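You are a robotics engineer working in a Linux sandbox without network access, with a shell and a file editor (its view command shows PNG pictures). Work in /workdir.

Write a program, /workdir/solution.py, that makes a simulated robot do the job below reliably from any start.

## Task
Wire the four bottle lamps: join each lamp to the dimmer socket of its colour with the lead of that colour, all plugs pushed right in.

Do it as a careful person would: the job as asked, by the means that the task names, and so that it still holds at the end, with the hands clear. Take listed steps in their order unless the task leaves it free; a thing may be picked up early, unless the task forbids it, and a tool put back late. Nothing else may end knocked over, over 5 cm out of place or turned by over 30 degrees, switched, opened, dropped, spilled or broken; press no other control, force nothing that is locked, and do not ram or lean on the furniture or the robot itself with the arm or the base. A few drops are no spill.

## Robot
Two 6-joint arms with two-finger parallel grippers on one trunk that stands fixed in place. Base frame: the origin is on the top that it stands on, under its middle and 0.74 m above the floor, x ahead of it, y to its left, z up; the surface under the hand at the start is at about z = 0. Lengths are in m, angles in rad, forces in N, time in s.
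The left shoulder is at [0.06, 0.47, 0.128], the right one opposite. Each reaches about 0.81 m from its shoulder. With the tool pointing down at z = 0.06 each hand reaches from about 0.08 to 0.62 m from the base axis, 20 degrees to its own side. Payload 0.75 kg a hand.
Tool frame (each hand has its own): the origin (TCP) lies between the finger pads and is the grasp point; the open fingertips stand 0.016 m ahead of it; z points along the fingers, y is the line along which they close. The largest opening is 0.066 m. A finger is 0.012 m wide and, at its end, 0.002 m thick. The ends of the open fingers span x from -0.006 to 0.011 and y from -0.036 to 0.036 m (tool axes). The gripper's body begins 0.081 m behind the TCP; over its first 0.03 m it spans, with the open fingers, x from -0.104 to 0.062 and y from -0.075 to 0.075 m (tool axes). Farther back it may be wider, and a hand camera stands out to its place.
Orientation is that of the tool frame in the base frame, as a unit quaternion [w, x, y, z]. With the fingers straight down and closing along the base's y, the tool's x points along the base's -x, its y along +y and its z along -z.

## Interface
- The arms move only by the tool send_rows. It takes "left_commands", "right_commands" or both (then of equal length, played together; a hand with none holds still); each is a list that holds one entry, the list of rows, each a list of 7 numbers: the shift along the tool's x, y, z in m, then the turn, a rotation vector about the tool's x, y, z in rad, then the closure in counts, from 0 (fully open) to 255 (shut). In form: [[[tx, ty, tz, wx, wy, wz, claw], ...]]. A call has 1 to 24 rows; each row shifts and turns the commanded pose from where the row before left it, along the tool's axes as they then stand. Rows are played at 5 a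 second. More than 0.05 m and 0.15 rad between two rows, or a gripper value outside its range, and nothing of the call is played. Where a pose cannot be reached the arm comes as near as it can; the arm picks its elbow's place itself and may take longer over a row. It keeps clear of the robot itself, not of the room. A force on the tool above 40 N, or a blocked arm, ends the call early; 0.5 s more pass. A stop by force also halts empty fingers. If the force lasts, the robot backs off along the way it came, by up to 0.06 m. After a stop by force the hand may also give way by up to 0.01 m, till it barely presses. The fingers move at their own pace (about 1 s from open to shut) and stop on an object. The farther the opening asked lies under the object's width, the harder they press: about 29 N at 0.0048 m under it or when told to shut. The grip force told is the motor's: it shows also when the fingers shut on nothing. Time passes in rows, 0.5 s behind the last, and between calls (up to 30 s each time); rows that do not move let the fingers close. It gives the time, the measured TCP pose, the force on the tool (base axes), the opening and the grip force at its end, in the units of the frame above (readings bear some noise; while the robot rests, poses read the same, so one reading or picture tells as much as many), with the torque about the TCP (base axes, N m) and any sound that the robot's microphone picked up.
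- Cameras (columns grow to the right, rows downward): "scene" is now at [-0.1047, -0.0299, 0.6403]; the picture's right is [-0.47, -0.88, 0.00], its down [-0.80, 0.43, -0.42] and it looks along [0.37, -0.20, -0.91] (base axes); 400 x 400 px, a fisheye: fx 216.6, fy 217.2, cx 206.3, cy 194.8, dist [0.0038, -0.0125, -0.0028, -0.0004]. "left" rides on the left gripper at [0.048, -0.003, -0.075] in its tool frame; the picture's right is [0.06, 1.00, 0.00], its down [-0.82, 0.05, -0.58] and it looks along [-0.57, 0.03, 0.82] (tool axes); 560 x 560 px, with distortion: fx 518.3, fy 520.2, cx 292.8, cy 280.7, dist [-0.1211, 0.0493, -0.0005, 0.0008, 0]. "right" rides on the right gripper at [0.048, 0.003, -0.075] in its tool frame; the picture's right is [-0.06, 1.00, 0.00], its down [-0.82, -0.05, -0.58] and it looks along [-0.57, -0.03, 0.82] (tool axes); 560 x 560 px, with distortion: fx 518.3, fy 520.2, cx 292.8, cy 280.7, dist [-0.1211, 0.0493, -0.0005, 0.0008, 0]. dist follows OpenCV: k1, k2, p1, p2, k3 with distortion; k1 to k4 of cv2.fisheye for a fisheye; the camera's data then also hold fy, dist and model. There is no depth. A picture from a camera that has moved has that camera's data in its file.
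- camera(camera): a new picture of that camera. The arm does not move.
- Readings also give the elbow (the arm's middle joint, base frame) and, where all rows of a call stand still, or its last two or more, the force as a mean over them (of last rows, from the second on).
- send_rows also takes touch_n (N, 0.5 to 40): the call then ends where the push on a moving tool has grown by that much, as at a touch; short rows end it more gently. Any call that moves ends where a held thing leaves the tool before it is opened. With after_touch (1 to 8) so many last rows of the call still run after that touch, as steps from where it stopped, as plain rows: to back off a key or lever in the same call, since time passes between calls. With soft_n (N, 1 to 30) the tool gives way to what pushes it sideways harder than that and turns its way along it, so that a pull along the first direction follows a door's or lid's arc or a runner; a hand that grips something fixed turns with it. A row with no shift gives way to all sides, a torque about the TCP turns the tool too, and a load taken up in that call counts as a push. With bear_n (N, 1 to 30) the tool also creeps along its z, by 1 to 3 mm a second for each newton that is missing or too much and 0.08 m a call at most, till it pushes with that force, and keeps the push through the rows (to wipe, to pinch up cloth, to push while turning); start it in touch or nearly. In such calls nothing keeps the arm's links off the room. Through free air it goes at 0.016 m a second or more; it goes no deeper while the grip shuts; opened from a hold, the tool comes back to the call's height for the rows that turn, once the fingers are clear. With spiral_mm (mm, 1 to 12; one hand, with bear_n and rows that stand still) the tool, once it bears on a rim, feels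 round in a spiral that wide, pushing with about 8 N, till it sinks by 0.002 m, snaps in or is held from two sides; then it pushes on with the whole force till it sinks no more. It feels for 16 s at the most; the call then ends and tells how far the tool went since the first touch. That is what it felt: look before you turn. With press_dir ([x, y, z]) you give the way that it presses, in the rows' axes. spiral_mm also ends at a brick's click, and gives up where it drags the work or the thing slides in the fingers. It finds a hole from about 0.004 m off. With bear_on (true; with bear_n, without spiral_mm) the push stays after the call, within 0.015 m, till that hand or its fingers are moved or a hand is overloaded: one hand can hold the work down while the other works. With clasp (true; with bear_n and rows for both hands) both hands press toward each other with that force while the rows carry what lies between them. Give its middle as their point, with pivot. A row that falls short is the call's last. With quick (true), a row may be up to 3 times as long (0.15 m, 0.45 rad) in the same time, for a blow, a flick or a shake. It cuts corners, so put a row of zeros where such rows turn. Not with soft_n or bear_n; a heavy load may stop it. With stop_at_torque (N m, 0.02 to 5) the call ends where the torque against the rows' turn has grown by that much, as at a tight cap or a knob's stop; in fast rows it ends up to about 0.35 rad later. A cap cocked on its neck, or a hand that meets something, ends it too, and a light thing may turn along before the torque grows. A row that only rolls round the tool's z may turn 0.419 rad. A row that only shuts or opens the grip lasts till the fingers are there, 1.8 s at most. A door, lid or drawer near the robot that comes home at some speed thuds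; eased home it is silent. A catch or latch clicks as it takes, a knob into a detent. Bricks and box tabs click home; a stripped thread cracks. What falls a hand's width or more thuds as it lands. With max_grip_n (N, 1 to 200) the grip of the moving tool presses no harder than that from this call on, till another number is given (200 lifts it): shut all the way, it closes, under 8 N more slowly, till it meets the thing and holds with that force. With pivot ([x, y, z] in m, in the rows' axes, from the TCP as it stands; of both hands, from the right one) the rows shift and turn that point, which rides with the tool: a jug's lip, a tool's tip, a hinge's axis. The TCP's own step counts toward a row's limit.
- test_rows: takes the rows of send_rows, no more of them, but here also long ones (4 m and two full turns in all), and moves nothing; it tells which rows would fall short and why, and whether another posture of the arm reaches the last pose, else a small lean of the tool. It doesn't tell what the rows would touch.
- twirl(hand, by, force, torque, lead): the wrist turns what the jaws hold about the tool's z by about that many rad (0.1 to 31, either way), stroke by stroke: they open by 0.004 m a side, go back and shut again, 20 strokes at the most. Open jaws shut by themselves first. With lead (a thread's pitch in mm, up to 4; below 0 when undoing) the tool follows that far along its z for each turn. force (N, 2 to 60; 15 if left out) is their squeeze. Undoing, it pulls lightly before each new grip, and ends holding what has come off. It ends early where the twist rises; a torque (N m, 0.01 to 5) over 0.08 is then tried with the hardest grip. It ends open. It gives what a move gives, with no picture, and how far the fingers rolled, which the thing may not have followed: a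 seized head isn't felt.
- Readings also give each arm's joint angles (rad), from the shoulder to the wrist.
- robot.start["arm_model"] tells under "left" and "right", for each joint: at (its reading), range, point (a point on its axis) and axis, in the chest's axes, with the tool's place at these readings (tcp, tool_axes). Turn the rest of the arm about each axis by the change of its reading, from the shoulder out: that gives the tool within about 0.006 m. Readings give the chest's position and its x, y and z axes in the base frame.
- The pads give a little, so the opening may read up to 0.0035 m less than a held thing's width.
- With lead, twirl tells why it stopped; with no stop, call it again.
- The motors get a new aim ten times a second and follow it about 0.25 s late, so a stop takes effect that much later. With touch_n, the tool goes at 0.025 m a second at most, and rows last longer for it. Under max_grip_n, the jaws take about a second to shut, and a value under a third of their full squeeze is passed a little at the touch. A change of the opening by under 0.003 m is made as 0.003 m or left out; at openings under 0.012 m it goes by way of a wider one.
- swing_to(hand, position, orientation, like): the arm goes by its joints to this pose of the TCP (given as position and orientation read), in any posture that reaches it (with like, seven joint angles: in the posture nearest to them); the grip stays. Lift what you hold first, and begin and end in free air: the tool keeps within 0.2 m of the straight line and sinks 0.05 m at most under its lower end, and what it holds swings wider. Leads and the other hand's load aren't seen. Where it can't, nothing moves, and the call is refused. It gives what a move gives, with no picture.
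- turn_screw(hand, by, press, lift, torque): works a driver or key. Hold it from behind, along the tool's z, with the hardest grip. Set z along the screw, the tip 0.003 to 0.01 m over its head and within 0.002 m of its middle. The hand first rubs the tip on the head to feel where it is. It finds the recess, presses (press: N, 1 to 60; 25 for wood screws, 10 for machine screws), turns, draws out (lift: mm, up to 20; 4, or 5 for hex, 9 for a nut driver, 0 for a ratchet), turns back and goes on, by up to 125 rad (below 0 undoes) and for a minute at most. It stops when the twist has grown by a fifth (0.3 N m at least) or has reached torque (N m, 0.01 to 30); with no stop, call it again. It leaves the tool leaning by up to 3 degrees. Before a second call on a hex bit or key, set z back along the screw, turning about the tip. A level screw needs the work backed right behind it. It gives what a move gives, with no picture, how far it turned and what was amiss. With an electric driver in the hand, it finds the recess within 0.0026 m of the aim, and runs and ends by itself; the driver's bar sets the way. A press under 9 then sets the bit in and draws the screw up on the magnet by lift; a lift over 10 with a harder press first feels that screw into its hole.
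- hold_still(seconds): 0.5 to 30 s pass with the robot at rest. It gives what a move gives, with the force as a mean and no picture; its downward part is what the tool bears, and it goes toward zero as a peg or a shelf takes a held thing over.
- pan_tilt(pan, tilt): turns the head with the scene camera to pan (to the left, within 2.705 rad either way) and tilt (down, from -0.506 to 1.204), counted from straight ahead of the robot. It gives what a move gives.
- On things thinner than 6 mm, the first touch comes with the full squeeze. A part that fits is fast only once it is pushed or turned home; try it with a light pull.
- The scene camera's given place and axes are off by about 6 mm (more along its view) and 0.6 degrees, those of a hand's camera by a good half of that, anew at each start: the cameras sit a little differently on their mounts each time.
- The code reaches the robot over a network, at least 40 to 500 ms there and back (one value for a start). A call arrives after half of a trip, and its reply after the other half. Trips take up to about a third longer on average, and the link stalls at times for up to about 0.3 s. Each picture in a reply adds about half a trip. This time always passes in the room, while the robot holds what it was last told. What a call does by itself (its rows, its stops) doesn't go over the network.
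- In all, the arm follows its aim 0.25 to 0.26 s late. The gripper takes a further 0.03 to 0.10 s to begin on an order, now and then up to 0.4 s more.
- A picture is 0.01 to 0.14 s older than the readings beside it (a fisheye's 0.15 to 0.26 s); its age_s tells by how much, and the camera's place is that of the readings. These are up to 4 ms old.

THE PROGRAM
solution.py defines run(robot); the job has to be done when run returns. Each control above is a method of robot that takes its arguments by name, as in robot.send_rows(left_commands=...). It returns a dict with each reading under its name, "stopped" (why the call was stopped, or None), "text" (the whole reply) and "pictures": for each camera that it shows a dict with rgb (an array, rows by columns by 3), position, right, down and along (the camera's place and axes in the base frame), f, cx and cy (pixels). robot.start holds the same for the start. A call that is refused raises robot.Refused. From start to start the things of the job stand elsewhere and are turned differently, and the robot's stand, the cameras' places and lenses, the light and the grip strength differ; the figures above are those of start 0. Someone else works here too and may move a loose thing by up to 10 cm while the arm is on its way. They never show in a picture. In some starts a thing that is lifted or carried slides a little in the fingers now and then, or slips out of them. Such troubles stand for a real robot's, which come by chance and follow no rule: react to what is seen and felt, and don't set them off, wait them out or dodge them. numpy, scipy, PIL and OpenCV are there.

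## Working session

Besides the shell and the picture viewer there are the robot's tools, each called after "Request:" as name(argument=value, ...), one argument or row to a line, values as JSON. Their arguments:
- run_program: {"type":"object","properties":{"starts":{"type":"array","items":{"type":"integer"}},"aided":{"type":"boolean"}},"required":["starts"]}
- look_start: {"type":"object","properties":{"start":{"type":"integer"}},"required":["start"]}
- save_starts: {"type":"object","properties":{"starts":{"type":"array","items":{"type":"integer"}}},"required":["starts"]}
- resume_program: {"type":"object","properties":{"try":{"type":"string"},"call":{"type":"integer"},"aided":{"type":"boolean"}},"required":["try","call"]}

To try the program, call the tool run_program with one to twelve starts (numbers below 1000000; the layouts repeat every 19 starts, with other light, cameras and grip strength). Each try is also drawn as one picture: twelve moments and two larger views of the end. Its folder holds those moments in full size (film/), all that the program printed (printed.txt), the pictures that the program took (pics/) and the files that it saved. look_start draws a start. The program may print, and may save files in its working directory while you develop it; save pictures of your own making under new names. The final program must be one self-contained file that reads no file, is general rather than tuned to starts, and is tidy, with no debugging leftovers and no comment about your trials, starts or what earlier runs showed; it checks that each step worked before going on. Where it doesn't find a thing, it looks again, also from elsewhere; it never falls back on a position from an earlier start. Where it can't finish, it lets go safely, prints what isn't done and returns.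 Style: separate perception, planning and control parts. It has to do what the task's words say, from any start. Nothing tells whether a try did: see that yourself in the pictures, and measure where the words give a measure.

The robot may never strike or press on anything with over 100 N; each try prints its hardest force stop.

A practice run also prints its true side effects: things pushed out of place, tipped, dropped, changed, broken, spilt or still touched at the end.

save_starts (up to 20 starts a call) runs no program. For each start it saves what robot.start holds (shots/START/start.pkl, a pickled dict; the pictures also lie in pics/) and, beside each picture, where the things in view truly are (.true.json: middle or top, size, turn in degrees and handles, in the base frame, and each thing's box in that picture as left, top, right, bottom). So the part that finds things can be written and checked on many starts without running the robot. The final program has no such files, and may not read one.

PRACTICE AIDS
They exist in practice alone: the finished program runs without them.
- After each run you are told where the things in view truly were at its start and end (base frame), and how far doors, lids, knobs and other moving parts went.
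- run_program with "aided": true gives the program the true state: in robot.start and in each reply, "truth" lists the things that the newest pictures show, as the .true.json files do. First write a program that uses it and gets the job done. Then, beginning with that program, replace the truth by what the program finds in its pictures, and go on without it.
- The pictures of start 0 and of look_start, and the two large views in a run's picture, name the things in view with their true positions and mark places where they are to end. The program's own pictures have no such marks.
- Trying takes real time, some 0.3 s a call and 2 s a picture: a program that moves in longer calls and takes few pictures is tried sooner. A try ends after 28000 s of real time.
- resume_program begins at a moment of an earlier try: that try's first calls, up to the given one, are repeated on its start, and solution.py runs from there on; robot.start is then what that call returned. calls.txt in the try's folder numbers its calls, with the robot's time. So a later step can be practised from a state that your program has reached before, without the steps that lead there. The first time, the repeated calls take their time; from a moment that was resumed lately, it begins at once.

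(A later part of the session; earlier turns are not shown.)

```bash
cd /workdir && ls && wc -l src/*.py && cat src/a_geometry.py
```

```text
ba.py
build.py
core.py
det.py
fiterr.py
fric.py
geo.py
kin.py
last.py
maps.py
mont.py
offline.py
pics
replay.py
runs
shots
solution.py
src
src_v1
start0
states.pkl
t_arch.py
t_cal.py
t_crop.py
t_dry.py
t_hand.py
t_kp.py
t_lay.py
t_pics.py
t_plug.py
t_push.py
t_refind.py
t_tilt.py
t_why.py
tr.sh
view
  219 src/a_geometry.py
  552 src/b_perception.py
  440 src/c_planning.py
  121 src/d_control.py
   26 src/dev.py
  331 src/e_task.py
   74 src/spy.py
    8 src/weak.py
   69 src/x1.py
   25 src/x2.py
   37 src/x3.py
 1902 total
"""Wire four bottle lamps to the dimmer, each with the lead of its colour.

One arm does the job.  It calibrates itself on the sockets with its hand
camera, takes each plug from the table by its body, measures how the plug
sits in the fingers and pushes it straight into its socket.

All poses are 4 x 4 matrices in the base frame.
"""
from dataclasses import dataclass
from functools import lru_cache
from itertools import islice, product

import cv2
import numpy as np
from scipy import ndimage, sparse
from scipy.sparse.csgraph import dijkstra
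from scipy.spatial import ConvexHull
from scipy.spatial.transform import Rotation

COLOURS = ("pink", "yellow", "green", "blue")
UP = np.array([0.0, 0.0, 1.0])

# The things of the job (m).
SOCKET_HEIGHT = 0.032
DISC_RADIUS = 0.013
LABEL_HEIGHT = 0.097
PLUG_RADIUS = 0.006
PLUG_HALF = 0.013           # half the length of a plug's body
PIN_LENGTH = 0.010
CORD_RADIUS = 0.002
CORD_LENGTH = 0.36
ARCH = ([0.03, 0.17], [0.033, 0.003])   # a plugged cord's height by its distance from the row

# The hand (m, tool axes).
FULL_OPENING = 0.066
TIP_CORNER = np.array([0.0067, FULL_OPENING / 2, 0.016])


# --------------------------------------------------------------------------
# Geometry
# --------------------------------------------------------------------------

def unit(v):
    return v / np.linalg.norm(v, axis=-1, keepdims=True)


def pose(axes=np.eye(3), place=(0.0, 0.0, 0.0)):
    out = np.eye(4)
    out[:3, :3], out[:3, 3] = axes, place
    return out


def motion(step):
    """The pose made by a step: a shift and a rotation vector."""
    return pose(Rotation.from_rotvec(step[3:]).as_matrix(), step[:3])


def shifted(frame, shift):
    return pose(frame[:3, :3], frame[:3, 3] + shift)


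def apply(frame, points):
    return np.asarray(points) @ frame[:3, :3].T + frame[:3, 3]


def within(frame, points):
    """Points of the base frame in the axes of the given frame."""
    return (np.asarray(points) - frame[:3, 3]) @ frame[:3, :3]


def difference(goal, frame):
    """Shift and rotation vector (base axes) that take frame to goal."""
    turn = Rotation.from_matrix(goal[:3, :3] @ frame[:3, :3].T).as_rotvec()
    return np.r_[goal[:3, 3] - frame[:3, 3], turn]


def between(start, goal, part):
    step = difference(goal, start) * part
    return pose(Rotation.from_rotvec(step[3:]).as_matrix() @ start[:3, :3],
                start[:3, 3] + step[:3])


def heading(yaw):
    return np.array([np.cos(yaw), np.sin(yaw), 0.0])


def level(place, yaw, pitch=0.0):
    """A frame whose x points along a heading, dipping by pitch."""
    return pose(Rotation.from_euler("ZY", [yaw, pitch]).as_matrix(), place)


def yaw_of(direction):
    return float(np.arctan2(direction[1], direction[0]))


def wrap(angle):
    return (angle + np.pi) % (2 * np.pi) - np.pi


def tool_pose(place, yaw, tilt, roll=0.0):
    """Fingers down, then tilted so that they point toward the heading."""
    axes = Rotation.from_euler("ZXY", [yaw, roll, -tilt]).as_matrix()
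    return pose(axes @ np.diag([-1.0, 1.0, -1.0]), place)


def fit(residuals, guess, rounds=8):
    """Gauss-Newton.  residuals(x) gives measured terms, which may hold
    outliers, and prior terms, both in standard deviations."""
    x = np.array(guess, float)
    for _ in range(rounds):
        measured, prior = residuals(x)
        now = np.r_[measured, prior]
        slope = np.stack([np.concatenate(residuals(x + d)) - now
                          for d in np.eye(len(x)) * 1e-6], 1) / 1e-6
        scale = max(1.5, 2.5 * np.median(np.abs(measured)))
        weight = np.r_[1 / np.hypot(1, measured / scale), np.ones(len(prior))]
        step = np.linalg.lstsq(slope * weight[:, None], -now * weight, rcond=None)[0]
        x += step
        if np.abs(step).max() < 2e-5:
            break
    return x


class Chain:
    """Kinematics of one arm, as its readings tell them."""

    def __init__(self, start, side):
        model = start["arm_model"][side]
        chest = np.array(start["chest position"])
        ranges = np.array(model["range"])
        self.used = np.flatnonzero(ranges[:, 1] > ranges[:, 0])
        self.low, self.high = ranges[self.used].T
        self.at = np.array(model["at"])[self.used]
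        self.points = np.array(model["point"])[self.used] + chest
        self.axes = unit(np.array(model["axis"])[self.used])
        tool_axes = Rotation.from_matrix(np.array(model["tool_axes"]).T)
        self.home = pose(tool_axes.as_matrix(), np.array(model["tcp"]) + chest)
        self.twists = np.zeros((6, 4, 4))
        for twist, point, axis in zip(self.twists, self.points, self.axes):
            twist[:3, :3] = np.cross(np.eye(3), axis)
            twist[:3, 3] = np.cross(point, axis)
        self.squares = self.twists @ self.twists
        self.straight = self.tool(np.zeros(6))
        links = self.links(np.zeros(6))
        hinges = [apply(link, point) for link, point in zip(links, self.points)]
        self.senses = np.sign([np.sum(link[:3, :3] @ axis) for link, axis in zip(links, self.axes)])
        self.shoulder, self.wrist = hinges[1], within(self.straight, hinges[4])
        self.upper_arm, self.forearm = hinges[2] - hinges[1], hinges[4] - hinges[2]

    def links(self, q):
        angle = (q - self.at)[..., None, None]
        turns = np.eye(4) + np.sin(angle) * self.twists + (1 - np.cos(angle)) * self.squares
        out = [turns[..., 0, :, :]]
        for joint in range(1, 6):
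            out.append(out[-1] @ turns[..., joint, :, :])
        return out

    def tool(self, q):
        return self.links(q)[-1] @ self.home

    def jacobian(self, q):
        links = np.array(self.links(q))
        axes = np.einsum("jab,jb->ja", links[:, :3, :3], self.axes)
        points = np.einsum("jab,jb->ja", links[:, :3, :3], self.points) + links[:, :3, 3]
        tcp = (links[-1] @ self.home)[:3, 3]
        return np.vstack([np.cross(axes, tcp - points).T, axes.T])

    def posture(self, goals):
        """Joint angles for an array of poses, with the elbow up and the wrist
        bent down; NaN where a pose is too far."""
        reach = goals[:, :3, :3] @ self.wrist + goals[:, :3, 3] - self.shoulder
        far = np.linalg.norm(reach, axis=1)
        a, b = np.linalg.norm(self.upper_arm), np.linalg.norm(self.forearm)
        cosine = (far ** 2 - a * a - b * b) / (2 * a * b)
        bend = np.arccos(np.clip(cosine, -1, 1))
        lean = np.arccos(reach[:, 2] / far) - np.arctan2(b * np.sin(bend), a + b * cosine)
        crook = np.arctan2(self.upper_arm[0], self.upper_arm[2])
        waist = np.arctan2(reach[:, 1], reach[:, 0])
        forearm = Rotation.from_euler("ZY", np.c_[waist, lean + bend]).as_matrix()
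        hand = forearm.transpose(0, 2, 1) @ goals[:, :3, :3] @ self.straight[:3, :3].T
        q = np.c_[waist, lean - crook, bend + crook, np.arctan2(hand[:, 1, 2], hand[:, 0, 2]),
                  np.arccos(np.clip(hand[:, 2, 2], -1, 1)), np.arctan2(hand[:, 2, 1], -hand[:, 2, 0])]
        return np.where(np.abs(cosine[:, None]) < 1, q * self.senses, np.nan)

    def refined(self, q, goal):
        """The joint angles close to q that give the pose."""
        return q + np.linalg.lstsq(self.jacobian(q), difference(goal, self.tool(q)), rcond=0.005)[0]


class Body:
    """Where hand and camera truly are: the chain with its errors, which are
    joint offsets, the seat of the camera and the seat of the arm."""

    SPREAD = np.r_[0.02, 0.02, 0.02, 0.06, 0.06, 0.06,
                   0.003, 0.003, 0.005, 0.007, 0.007, 0.007,
                   0.003, 0.003, 0.003, 0.008, 0.008, 0.008]

    def __init__(self, chain, mount, errors=np.zeros(18)):
        self.chain, self.told_mount, self.errors = chain, mount, errors
        self.offsets = errors[:6]
        self.mount = mount @ motion(errors[6:12])
        foot = chain.points[0]
        self.seat = pose(place=foot) @ motion(errors[12:]) @ pose(place=-foot)

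    def with_errors(self, errors):
        return Body(self.chain, self.told_mount, errors)

    def tool(self, q):
        return self.seat @ self.chain.tool(q + self.offsets)

    def camera(self, q):
        return self.tool(q) @ self.mount

    def posture(self, goals):
        return self.chain.posture(np.linalg.inv(self.seat) @ np.array(goals)) - self.offsets

    def jacobian(self, q):
        return self.chain.jacobian(q + self.offsets)
```

```bash
cd /workdir && cat src/e_task.py
```

```text
class Job:
    """The skills that the job is made of, and their order."""

    MOST_STEPS = 18
    PUSHES = (0, 4, 8, 12, 15, 18, 21, 24, 27)      # N

    def __init__(self, robot):
        self.robot = robot
        self.arm = self.room = self.row = self.fingers = None
        self.sockets, self.plugged, self.tried = {}, set(), []
        self.retreat = None     # where to lay down what the hand holds

    # ---- moving and looking

    def go(self, goal, held=None, pace=0.03):
        arm = self.arm
        fingers = finger_points(max(arm.opening, arm.width), held)
        found = route(arm.body, self.room, arm.q, goal, fingers)
        if found is None:
            raise Setback("there is no free way")
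        arm.move(*found[0], pace=pace)

    def look_at(self, target, distance, tilts, turn=0, roll=0):
        """Pictures of a place given in the row's axes: one, or none if no viewpoint is in reach."""
        arm = self.arm
        arm.opening = FULL_OPENING
        target = apply(self.row.frame, target)
        for tool in islice(viewpoints(arm.body, self.room, target, distance, tilts, turn, roll), 3):
            try:
                self.go(tool)
                if arm.width < FULL_OPENING - 0.002:
                    arm.set_fingers(FULL_OPENING)
                return [arm.look()]
            except Setback:
                continue
        return []

    def sweep(self, beyond, count):
        """Places along the row, beginning at the end that the hand is nearer to."""
        places = np.linspace(self.row.ends[0] - beyond, self.row.ends[1] + beyond, count)
        return places[::-1] if within(self.row.frame, self.arm.tool[:3, 3])[1] > 0 else places

    # ---- finding the sockets

    def find_row(self):
        """Find the lamps roughly with the head camera and choose the nearer arm."""
        robot = self.robot
        pan, tilt = robot.start["head pan, tilt"]
        lamps = find_lamps(robot.start["pictures"]["scene"])
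        for turn in (0.0, -0.5, 0.5):
            if lamps is None:
                robot.pan_tilt(pan=pan + turn, tilt=tilt - 0.15)
                lamps = find_lamps(robot.camera(camera="scene")["pictures"]["scene"])
        if lamps is None:
            raise Setback("the lamps are not to be seen")
        self.arm = Arm(robot, "left" if lamps[:, 1].mean() > 0 else "right")
        self.set_row(lamps, 0.02)

    def set_row(self, lamps, doubt):
        foot = self.arm.chain.points[0]
        self.row = Row(lamps, foot)
        self.room = Room(self.row, foot, doubt)

    def calibrate(self):
        """Look at the sockets from far and near till all are placed."""
        arm = self.arm
        calibration, views = Calibration(arm.body, arm.lens), []

        def take_in(new_views, doubt):
            views.extend(new_views)
            for view in new_views:
                calibration.note_sockets(view)
            if len(calibration.sightings) < 6:
                return np.inf
            self.fingers, calibration.fingertips = find_fingers(views) or (None, None)
            miss = calibration.update()
            arm.body = calibration.body
            lamps = [place for name, place in calibration.places.items() if name[1] == "lamp"]
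            if len(lamps) == len(COLOURS):
                self.set_row(np.array(lamps), doubt)
            return miss

        for again in range(3):
            take_in([view for y in self.sweep(0.04 * again - 0.04, 4 + again)
                     for view in self.look_at((-0.07, y, 0), 0.36, (0, 10, 20))], 0.01)
            ways = zip(self.sweep(-0.05, 6), (20, -10, 15, -15, 0, 10), (0, -12, 12, -8, 12, -6))
            miss = take_in([view for y, turn, roll in ways for view in
                            self.look_at((-0.02, y, 0.03), 0.22 + 0.03 * again, (35, 28, 20), turn, roll)], 0.01)
            if miss < 1.0 and len(calibration.sockets()) == 2 * len(COLOURS) and self.fingers is not None:
                break
        else:
            raise Setback("the sockets could not all be placed")
        for view in views:
            view.camera = arm.body.camera(view.joints)
            calibration.note_plugs(view, self.row)
        take_in([], 0.0)
        self.sockets = calibration.sockets()

    # ---- looking at the leads

    def survey(self, back=0.0):
        """Pictures of the table and the sockets; back looks nearer to the robot."""
        views = [view for y in self.sweep(0.07, 6)
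                 for view in self.look_at((-0.125 - back, y, 0), 0.34, (-12, 0, 12, 24))]
        if not views:
            raise Setback("the table is not to be seen")
        return views

    def check_sockets(self, views):
        """Keep as plugged only what still looks so.  Gives the sockets with a
        plug that is not known to be right in, and how far it stands out."""
        empty = {name for view in views for name in find_sockets(view)}
        proud = {}
        for name, place in self.sockets.items():
            out = standing_out(views, name[0], self.row.seated(place))
            if name in empty if out is None else out > 0.0035:
                self.plugged.discard(name)
            if out is not None and name not in self.plugged:
                proud[name] = out
        return proud

    def plan(self, views):
        """Map the table, find the loose plugs and choose the next step."""
        seated = {colour: [self.row.seated(self.sockets[name]) for name in self.plugged if name[0] == colour]
                  for colour in COLOURS}
        table = Table(views, self.row, self.fingers, seated)
        self.room.update(table, sum(seated.values(), []))
        plugs = {colour: loose_plugs(views, self.row, colour, table, seated[colour]) for colour in COLOURS}
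        return Planner(self.arm.body, self.arm.q, self.room, self.sockets, self.plugged, plugs, self.tried).next_step()

    # ---- handling a lead

    def look_again(self, grip):
        """The frame of the plug or cord, as the hand that hovers over it sees it."""
        end, view = grip.end, self.arm.look()
        if grip.run:
            table = Table([view], self.row, view.value < 0.12, dict.fromkeys(COLOURS, ()))
            frame = table.cord_at(end.colour, grip.frame[:3, 3], yaw_of(grip.frame[:3, 0]))
        else:
            frame = refind_plug(end.plug, view)
        if frame is None:
            raise Setback("the %s lead is not where it was" % end.colour)
        return frame

    def take(self, grip):
        """Close the fingers on a plug or a cord."""
        arm, colour = self.arm, grip.end.colour
        arm.opening = grip.opening
        self.go(shifted(grip.tool, CARRY * UP))
        arm.move(shifted(grip.tool, HOVER * UP), pace=0.012)
        grip.frame = self.look_again(grip)
        tool = grip.tool
        if not self.room.admits(tool, finger_points(grip.opening), 0.001):
            raise Setback("the %s lead lies too near to something" % colour)
        above = shifted(tool, 0.014 * UP)
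        arm.move(above, pace=0.008)
        arm.settle(above, PAD, 0.0015)
        arm.move(tool, pace=0.006, learn=False)
        for _ in range(2):
            miss = arm.miss(tool, PAD)
            if np.linalg.norm(miss[:2]) > 0.002 or miss[2] < -0.001:
                arm.follow([arm.joints_for(shifted(tool, 0.5 * miss * UP))], learn=False)
        self.retreat = tool
        arm.set_fingers(0.0)
        low, high = (0.001, 0.007) if grip.run else (0.008, 0.0135)
        if not low < arm.width < high:
            raise Setback("the grip on the %s lead is %.1f mm wide" % (colour, 1000 * arm.width))

    def release(self, opening):
        """Open the fingers a little and draw them off, upward in their own plane."""
        arm = self.arm
        arm.set_fingers(opening)
        self.retreat = None
        across = arm.tool[:3, 1]
        for away in (0.012, 0.0, -0.01):
            shift = CARRY * UP - away * self.row.inward
            goal = shifted(arm.tool, shift - (shift @ across) * across)
            if trace(arm.body, arm.q, steps(arm.tool, goal, 0.02, 0.1)):
                arm.move(goal, pace=0.012)
                return

    def shift(self, step):
        self.take(step.grip)
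        self.arm.move(*step.way, pace=0.012, learn=False)
        self.release(step.grip.opening)

    def socket_for(self, name, held):
        socket = approach(self.arm.body, self.room, self.sockets[name], held)
        if socket is None:
            raise Setback("the %s plug sits too badly in the fingers for its %s" % name)
        return socket

    def plug_in(self, grip):
        """Take the plug, see how it sits in the fingers, and push it into its socket."""
        arm, name = self.arm, grip.end.socket
        self.take(grip)
        held = grip.held(arm.tool)
        arm.move(shifted(arm.tool, CARRY * UP), pace=0.012)
        socket = self.socket_for(name, held)
        self.go(shifted(inspecting(socket, held), 0.02 * UP), held, pace=0.02)
        for aside, up in ((0, 0), (0, 0), (0, -0.002), (0, 0.002), (0.002, 0), (-0.002, 0)):
            arm.move(inspecting(socket, held), pace=0.012)
            frame = find_held_plug(arm.look(), name[0], arm.tool @ held) if arm.width > 0.008 else None
            if frame is None:
                raise Setback("the %s plug does not show between the fingers" % name[0])
            held = np.linalg.inv(arm.tool) @ frame
            socket = self.socket_for(name, held)
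            if self.insert(socket @ pose(place=(0, aside, up)), held):
                self.plugged.add(name)
                arm.relax()
                self.release(RELEASE)
                return
        raise Setback("the %s plug does not go into the %s" % name)

    def insert(self, socket, held):
        """Bring the pin to the socket and push it home; failing that, draw back."""
        arm, pin = self.arm, apply(held, PIN_TIP)
        arm.move(presenting(socket, held, 0.02), pace=0.01)
        for gap in (0.013, 0.007, 0.002):
            arm.follow([arm.joints_for(presenting(socket, held, gap))])
        arm.settle(presenting(socket, held, 0.001), pin, 0.002)
        if self.push_home(socket, held):
            return True
        arm.relax()
        arm.move(presenting(socket, held, 0.015), pace=0.005, learn=False)
        return False

    def push_home(self, socket, held):
        """Push straight and ever harder till the plug snaps in.  Gives up where
        the pin stands on the socket's face or the plug slides in the fingers."""
        arm, pin = self.arm, apply(held, PIN_TIP)
        arm.sounds.clear()
        for force in self.PUSHES:
            depth = within(socket, apply(arm.tool, pin))[0]
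            missed = force > 15 and depth < 0.45 * PIN_LENGTH
            if missed or depth > PIN_LENGTH + 0.005 or np.linalg.norm(arm.force) > 35:
                break
            arm.push(presenting(socket, held, -min(depth + 0.003, PIN_LENGTH + 0.003)), self.row.inward, force)
            if arm.heard("snap"):
                return True
        return False

    def press(self, name, out):
        """Push home a plug that stands so far out of its socket.  One that will
        not go is drawn out and laid down, to be put in anew."""
        arm, lying = self.arm, level(PLUG_RADIUS * UP, 0.0)
        held = np.linalg.inv(gripping(shifted(lying, (-0.004, 0, 0)), np.radians(40))) @ lying
        socket = self.socket_for(name, held)
        tool = presenting(socket, held, out - PIN_LENGTH)
        arm.opening = RELEASE
        self.go(shifted(tool, 0.035 * socket[:3, 2]))
        arm.move(tool, pace=0.006)
        arm.settle(tool, PAD, 0.002)
        arm.set_fingers(0.0)
        if not 0.008 < arm.width < 0.0135:
            raise Setback("the %s plug is not in the %s" % name)
        if self.push_home(socket, held) or out < 0.002:
            self.plugged.add(name)
        arm.relax()
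        if name not in self.plugged:
            self.retreat = gripping(level((socket[:3, 3] - 0.09 * self.row.inward) * [1, 1, 0], self.row.yaw), 0.3)
            raise Setback("the %s plug will not go right into the %s" % name)
        self.release(RELEASE)

    def let_go(self):
        """Lay down whatever the hand holds, and lift the hand off the table."""
        arm = self.arm
        try:
            if self.retreat is not None and arm.width > 0.001 and np.linalg.norm(arm.miss(self.retreat, PAD)) > 0.008:
                if within(self.row.frame, arm.tool[:3, 3])[0] > -0.06:
                    arm.move(shifted(arm.tool, -0.025 * self.row.inward), pace=0.005, learn=False)
                self.go(shifted(self.retreat, CARRY * UP), pace=0.02)
                arm.move(shifted(self.retreat, 0.003 * UP), pace=0.01, learn=False)
        except Setback:
            arm.relax()
        if arm.tool[2, 3] < 0.09 or arm.opening < RELEASE:
            self.release(max(arm.opening, RELEASE))

    # ---- the whole job

    def work(self):
        self.find_row()
        self.calibrate()
        idle = 0
        for _ in range(self.MOST_STEPS):
            try:
                views = self.survey(0.04 * (idle % 3))
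                proud = self.check_sockets(views)
                if len(self.plugged) == len(self.sockets):
                    return
                if proud:
                    self.press(*proud.popitem())
                    continue
                step = self.plan(views)
                idle = 0 if step else idle + 1
                if idle > 5:
                    return
                if step is None:
                    self.tried.clear()
                    continue
                self.tried.append(step.grip.frame[:3, 3])
                if step.way:
                    self.shift(step)
                else:
                    self.plug_in(step.grip)
                    self.tried.pop()
            except Setback as setback:
                print("setback:", setback)
                self.let_go()

    def finish(self):
        """Raise the hand clear of everything and say what is left undone."""
        if self.arm is not None:
            self.let_go()
            self.arm.opening = FULL_OPENING
            self.go(tool_pose(apply(self.row.frame, (-0.2, 0, 0.26)), self.row.yaw, 0.0))


def run(robot):
    job = Job(robot)
    for part in (job.work, job.finish):
        try:
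            part()
        except Setback as setback:
            print("gave up:", setback)
    missing = [name for name in product(COLOURS, ("lamp", "dimmer")) if name not in job.plugged]
    for colour, socket in missing:
        print("not done: the %s plug is not in its %s socket" % (colour, socket))
    if not missing:
        print("All four lamps are wired to the dimmer.")
```

```bash
cd /workdir && cat src/d_control.py; cat src/dev.py src/spy.py; cat tr.sh
```

```text
# --------------------------------------------------------------------------
# Control
# --------------------------------------------------------------------------

class Setback(Exception):
    """A step did not work; the job goes on from a new look."""


class Arm:
    """Moves one arm by its true poses, making up for its joints' friction."""

    PLAY = np.array([2.7, 12.0, 8.0, 1.5, 1.5, 1.0]) * 1e-3     # half of each joint's dead band
    STIFFNESS = np.array([200, 200, 250, 100, 130, 1000.0])      # N m per rad

    def __init__(self, robot, side):
        self.robot, self.side = robot, side
        self.chain = Chain(robot.start, side)
        picture = robot.start["pictures"][side]
        self.lens = Lens(picture)
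        self.body = Body(self.chain, np.linalg.inv(self.chain.home) @ told_pose(picture))
        self.sounds = []
        self.read(robot.start)
        self.aim = self.q.copy()        # the commanded pose, as joint angles
        self.lead = np.zeros(6)         # middle of each dead band
        self.opening = FULL_OPENING

    def read(self, reply):
        q = np.array(reply[self.side + "_joint angles"])[self.chain.used]
        miss = reply[self.side + "_position"] - self.chain.tool(q)[:3, 3]
        self.q = q + np.linalg.pinv(self.chain.jacobian(q)[:3]) @ miss
        self.width = reply[self.side + "_gripper_width"]
        self.force = np.array(reply[self.side + "_force"])
        self.sounds += [line for line in reply["text"].splitlines() if line.startswith("heard")]

    def heard(self, sound):
        return any(sound in line for line in self.sounds)

    @property
    def tool(self):
        return self.body.tool(self.q)

    def look(self):
        picture = self.robot.camera(camera=self.side)["pictures"][self.side]
        self.q = self.chain.refined(self.q, told_pose(picture) @ np.linalg.inv(self.body.told_mount))
        return View(picture, self.body.camera(self.q), self.q)

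    def rows(self, aims):
        claw = int(round(255 * (1 - self.opening / FULL_OPENING)))
        poses = self.chain.tool(np.array([self.aim] + list(aims)))
        moves = np.linalg.inv(poses[:-1]) @ poses[1:]
        turns = Rotation.from_matrix(moves[:, :3, :3]).as_rotvec()
        return {self.side + "_commands": [[row + [claw] for row in np.c_[moves[:, :3, 3], turns].tolist()]]}

    def play(self, aims, check=False):
        """Command these joint angles, one set a row."""
        for first in range(0, len(aims), 24):
            part = aims[first:first + 24]
            try:
                if check and "fall short" in self.robot.test_rows(**self.rows(part))["text"]:
                    raise Setback("the way is out of the arm's reach")
                reply = self.robot.send_rows(**self.rows(part))
            except self.robot.Refused as refusal:
                raise Setback("a move was refused: %s" % refusal)
            self.read(reply)
            if reply["stopped"] or "out of reach" in reply["text"]:
                self.aim, self.lead = self.q.copy(), np.zeros(6)
                raise Setback(reply["stopped"] or "the arm fell short")
            self.aim = part[-1]

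    def follow(self, path, learn=True, check=False):
        """Go through these joint angles, leading each joint by its dead band."""
        aims, way = [], np.zeros(6)
        for last, q in zip([self.q] + path, path):
            way = np.where(np.abs(q - last) > 3e-4, np.sign(q - last), way)
            aims.append(q + self.lead + way * self.PLAY)
        self.play(aims, check)
        if learn:
            seen = np.clip(self.aim - self.q - way * self.PLAY, -0.03, 0.03)
            self.lead += 0.7 * np.abs(way) * (seen - self.lead)

    def move(self, *goals, pace=0.03, learn=True):
        """Go through these poses in straight lines, easing into the last."""
        poses = [p for a, b in zip([self.tool, *goals], goals) for p in steps(a, b, pace, 0.11)]
        before = ([self.tool] + poses)[-2]
        poses[-1:] = [between(before, goals[-1], part) for part in (0.6, 0.9, 1.0)]
        path = trace(self.body, self.q, poses, -0.01)
        if path is None:
            raise Setback("a pose is out of the arm's reach")
        self.follow(path, learn, check=len(path) > 6)

    def miss(self, goal, point):
        return apply(goal, point) - apply(self.tool, point)

    def settle(self, goal, point, near, tries=3):
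        """Bring a point of the tool's frame to within near of where the goal has it."""
        for _ in range(tries):
            if np.linalg.norm(self.miss(goal, point)) < near:
                break
            self.follow([self.joints_for(goal)])

    def joints_for(self, goal):
        path = trace(self.body, self.q, [goal], -0.01)
        if path is None:
            raise Setback("a pose is out of the arm's reach")
        return path[0]

    def push(self, goal, direction, force):
        """Go to the goal in a direction and bear that way with the force."""
        q = self.joints_for(goal)
        slope = self.body.jacobian(q)
        way = np.sign(np.linalg.lstsq(slope, np.r_[direction, 0, 0, 0], rcond=None)[0])
        self.play([q + self.lead + way * self.PLAY + slope[:3].T @ (force * direction) / self.STIFFNESS])

    def relax(self):
        self.play([self.q + self.lead])

    def set_fingers(self, opening):
        self.opening = opening
        self.play([self.aim] * 2)

import pickle as _pickle, time as _time
np.set_printoptions(precision=2, suppress=True, linewidth=200)
LOG = []
def note(tag, **kw):
    LOG.append(dict(tag=tag, **kw))
class Spy:
    def __init__(s, robot):
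        s._r = robot; s.start = robot.start; s.Refused = robot.Refused; s.calls = []
    def __getattr__(s, name):
        f = getattr(s._r, name)
        def g(**kw):
            r = f(**kw)
            c = dict(r)
            if c.get('pictures'):
                c['pictures'] = {k: {a: (cv2.imencode('.png', b)[1] if a == 'rgb' else b) for a, b in p.items()} for k, p in c['pictures'].items()}
            s.calls.append((name, kw, c)); note('call', n=len(s.calls), name=name)
            return r
        return g
def spied(fn):
    def run(robot):
        spy = Spy(robot)
        try:
            fn(spy)
        finally:
            _pickle.dump(dict(start=robot.start, calls=spy.calls, log=LOG), open('log.pkl', 'wb'))
    return run
import traceback as _tb
_out = []
def say(*a):
    _out.append(' '.join(str(x) for x in a))
def _wrap(owner, name, after=None, before=None):
    get = (lambda: owner[name]) if isinstance(owner, dict) else (lambda: getattr(owner, name))
    f = get()
    def g(*a, **k):
        if before: before(*a, **k)
        r = f(*a, **k)
        if after: after(r, *a, **k)
        return r
    if isinstance(owner, dict): owner[name] = g
    else: setattr(owner, name, g)
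_spy = [None]
def _n(): return '[%d]' % len(_spy[0].calls)
def _mm(v): return np.round(np.array(v) * 1000, 1)
def _cal(r, job):
    e = job.arm.body.errors
    say(_n(), 'cal', np.degrees(e[:6]), _mm(e[6:9]), np.degrees(e[9:12]))
    say('  sockets', ' '.join('%s%s %.1f,%.1f' % (k[0][0], k[1][0], *(within(job.row.frame, p)[:2] * 1000)) for k, p in job.sockets.items()))
_wrap(Job, 'calibrate', _cal)
_wrap(Calibration, 'update', lambda r, c: note('cal', errors=c.body.errors, places=dict(c.places), sightings=list(c.sightings), tips=c.fingertips, miss=r))
def _step(r, pl):
    say(_n(), 'ends', ' '.join('%s%s(%.0f,%.0f,%s)' % (e.colour[0], e.socket[1][0], *(e.place[:2] * 1000), '%.0f' % np.degrees(yaw_of(e.plug.frame[:3, 0])) if e.plug else '?') for e in pl.ends))
    t = pl.table; im = np.where(t.seen[..., None], 70, 0).astype(np.uint8).repeat(3, 2); im[t.clutter] = 200
    for c, rgb in zip(COLOURS, ((255, 110, 170), (240, 210, 40), (60, 200, 100), (70, 150, 255))): im[t.leads[c]] = rgb
    px = lambda p: tuple(int(v) for v in t.cells(np.array(p))[::-1])
    for e in pl.ends:
        cv2.circle(im, px(e.place), 9, (255, 255, 255) if e.plug else (255, 0, 0), 1)
    if r:
        g = r.grip
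        say('  STEP', g.end.colour, g.end.socket[1], 'MOVE' if r.way else 'plug', 'run %.2f open %.0f tilt %.0f flip %d cost %.2f turn %.0f' % (g.run, g.opening * 1000, np.degrees(g.tilt), g.flip, g.cost, np.degrees(yaw_of(g.offset[:3, 0]))), _mm(g.offset[:2, 3]), _mm(g.frame[:2, 3]), *(['->', _mm(r.way[-1][:2, 3])] if r.way else []))
        cv2.line(im, px(apply(g.frame, (0, 0.014, 0))), px(apply(g.frame, (0, -0.014, 0))), (255, 0, 0), 2)
        if r.way:
            for a, b in zip([g.tool] + r.way, r.way): cv2.line(im, px(a[:3, 3]), px(b[:3, 3]), (255, 255, 255), 1)
    else: say('  NO STEP')
    note('map', im=cv2.imencode('.png', im[::-1, ::-1])[1], n=len(_spy[0].calls))
_wrap(Planner, 'next_step', _step)
def _refind(r, plug, view):
    say('  ' + _n(), 'refind', *([_mm(within(plug.frame, r[:3, 3])), 'dip %.0f' % (-np.degrees(np.arcsin(r[2, 0])))] if r is not None else [None]))
_wrap(globals(), 'refind_plug', _refind)
def _held(r, view, colour, expected):
    if r is None: say('  ' + _n(), 'held None'); return
    d = np.linalg.inv(expected) @ r
    say('  ' + _n(), 'held', _mm(d[:3, 3]), np.degrees(Rotation.from_matrix(d[:3, :3]).as_rotvec())[1:].round(1))
    note('inhand', frame=r, camera=view.camera, colour=colour)
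_wrap(globals(), 'find_held_plug', _held)
_wrap(Job, 'take', lambda r, job, g: say('  ' + _n(), 'took w %.1f f %.0f miss' % (job.arm.width * 1000, _spy[0].calls[-1][2]['right_grasp_force']), _mm(job.arm.miss(g.tool, PAD))))
_push = []
_wrap(Arm, 'push', lambda r, arm, goal, d, f: _push.append('%d' % (-arm.force @ d)))
def _home0(job, socket, held):
    _push.clear(); _push.append(_mm(within(socket, apply(job.arm.tool @ held, PIN_TIP))))
_wrap(Job, 'push_home', lambda r, job, socket, held: say('  ' + _n(), 'push', 'OK' if r else 'FAIL', 'roll %.0f' % np.degrees(np.arcsin(socket[2, 1])), _push[0], '->', _mm(within(socket, apply(job.arm.tool @ held, PIN_TIP))), ' '.join(_push[1:])), _home0)
_print = print
def print(*a):
    say(_n(), *a); _print(*a)
_run = run
def run(robot):
    spy = _spy[0] = Spy(robot); t0 = _time.process_time()
    try:
        _run(spy)
    except Exception:
        say(_tb.format_exc()); raise
    finally:
        say('cpu %.0f s; sounds' % (_time.process_time() - t0), [(i + 1, l[7:]) for i, c in enumerate(spy.calls) for l in c[2].get('text', '').splitlines() if l.startswith('heard') and l != 'heard: snap'])
        if type(robot).__name__ != 'Fake':
            open('trace.txt', 'w').write('\n'.join(_out) + '\n')
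            _pickle.dump(dict(start=robot.start, calls=spy.calls, log=LOG), open('log.pkl', 'wb'))

_sock = []
_wrap(globals(), 'standing_out', lambda r, v, c, seated: _sock.append('%s:%.1f' % (c[0], 1000 * r)) if r is not None else None)
_wrap(Job, 'check_sockets', lambda r, job, v: say(_n(), 'sockets', len(job.plugged), ' '.join(_sock), list(r)), lambda job, v: _sock.clear())
_wrap(Job, 'press', None, lambda job, name, out: say('  PRESS', name, '%.1f' % (out * 1000)))
#!/bin/bash
# tr.sh N [pattern]: traces of run number N
for r in /workdir/runs/$1_*; do echo "== $(basename $r)"; grep -v '^  sockets' $r/trace.txt | grep -E "${2:-.}" | cut -c1-190; done
```

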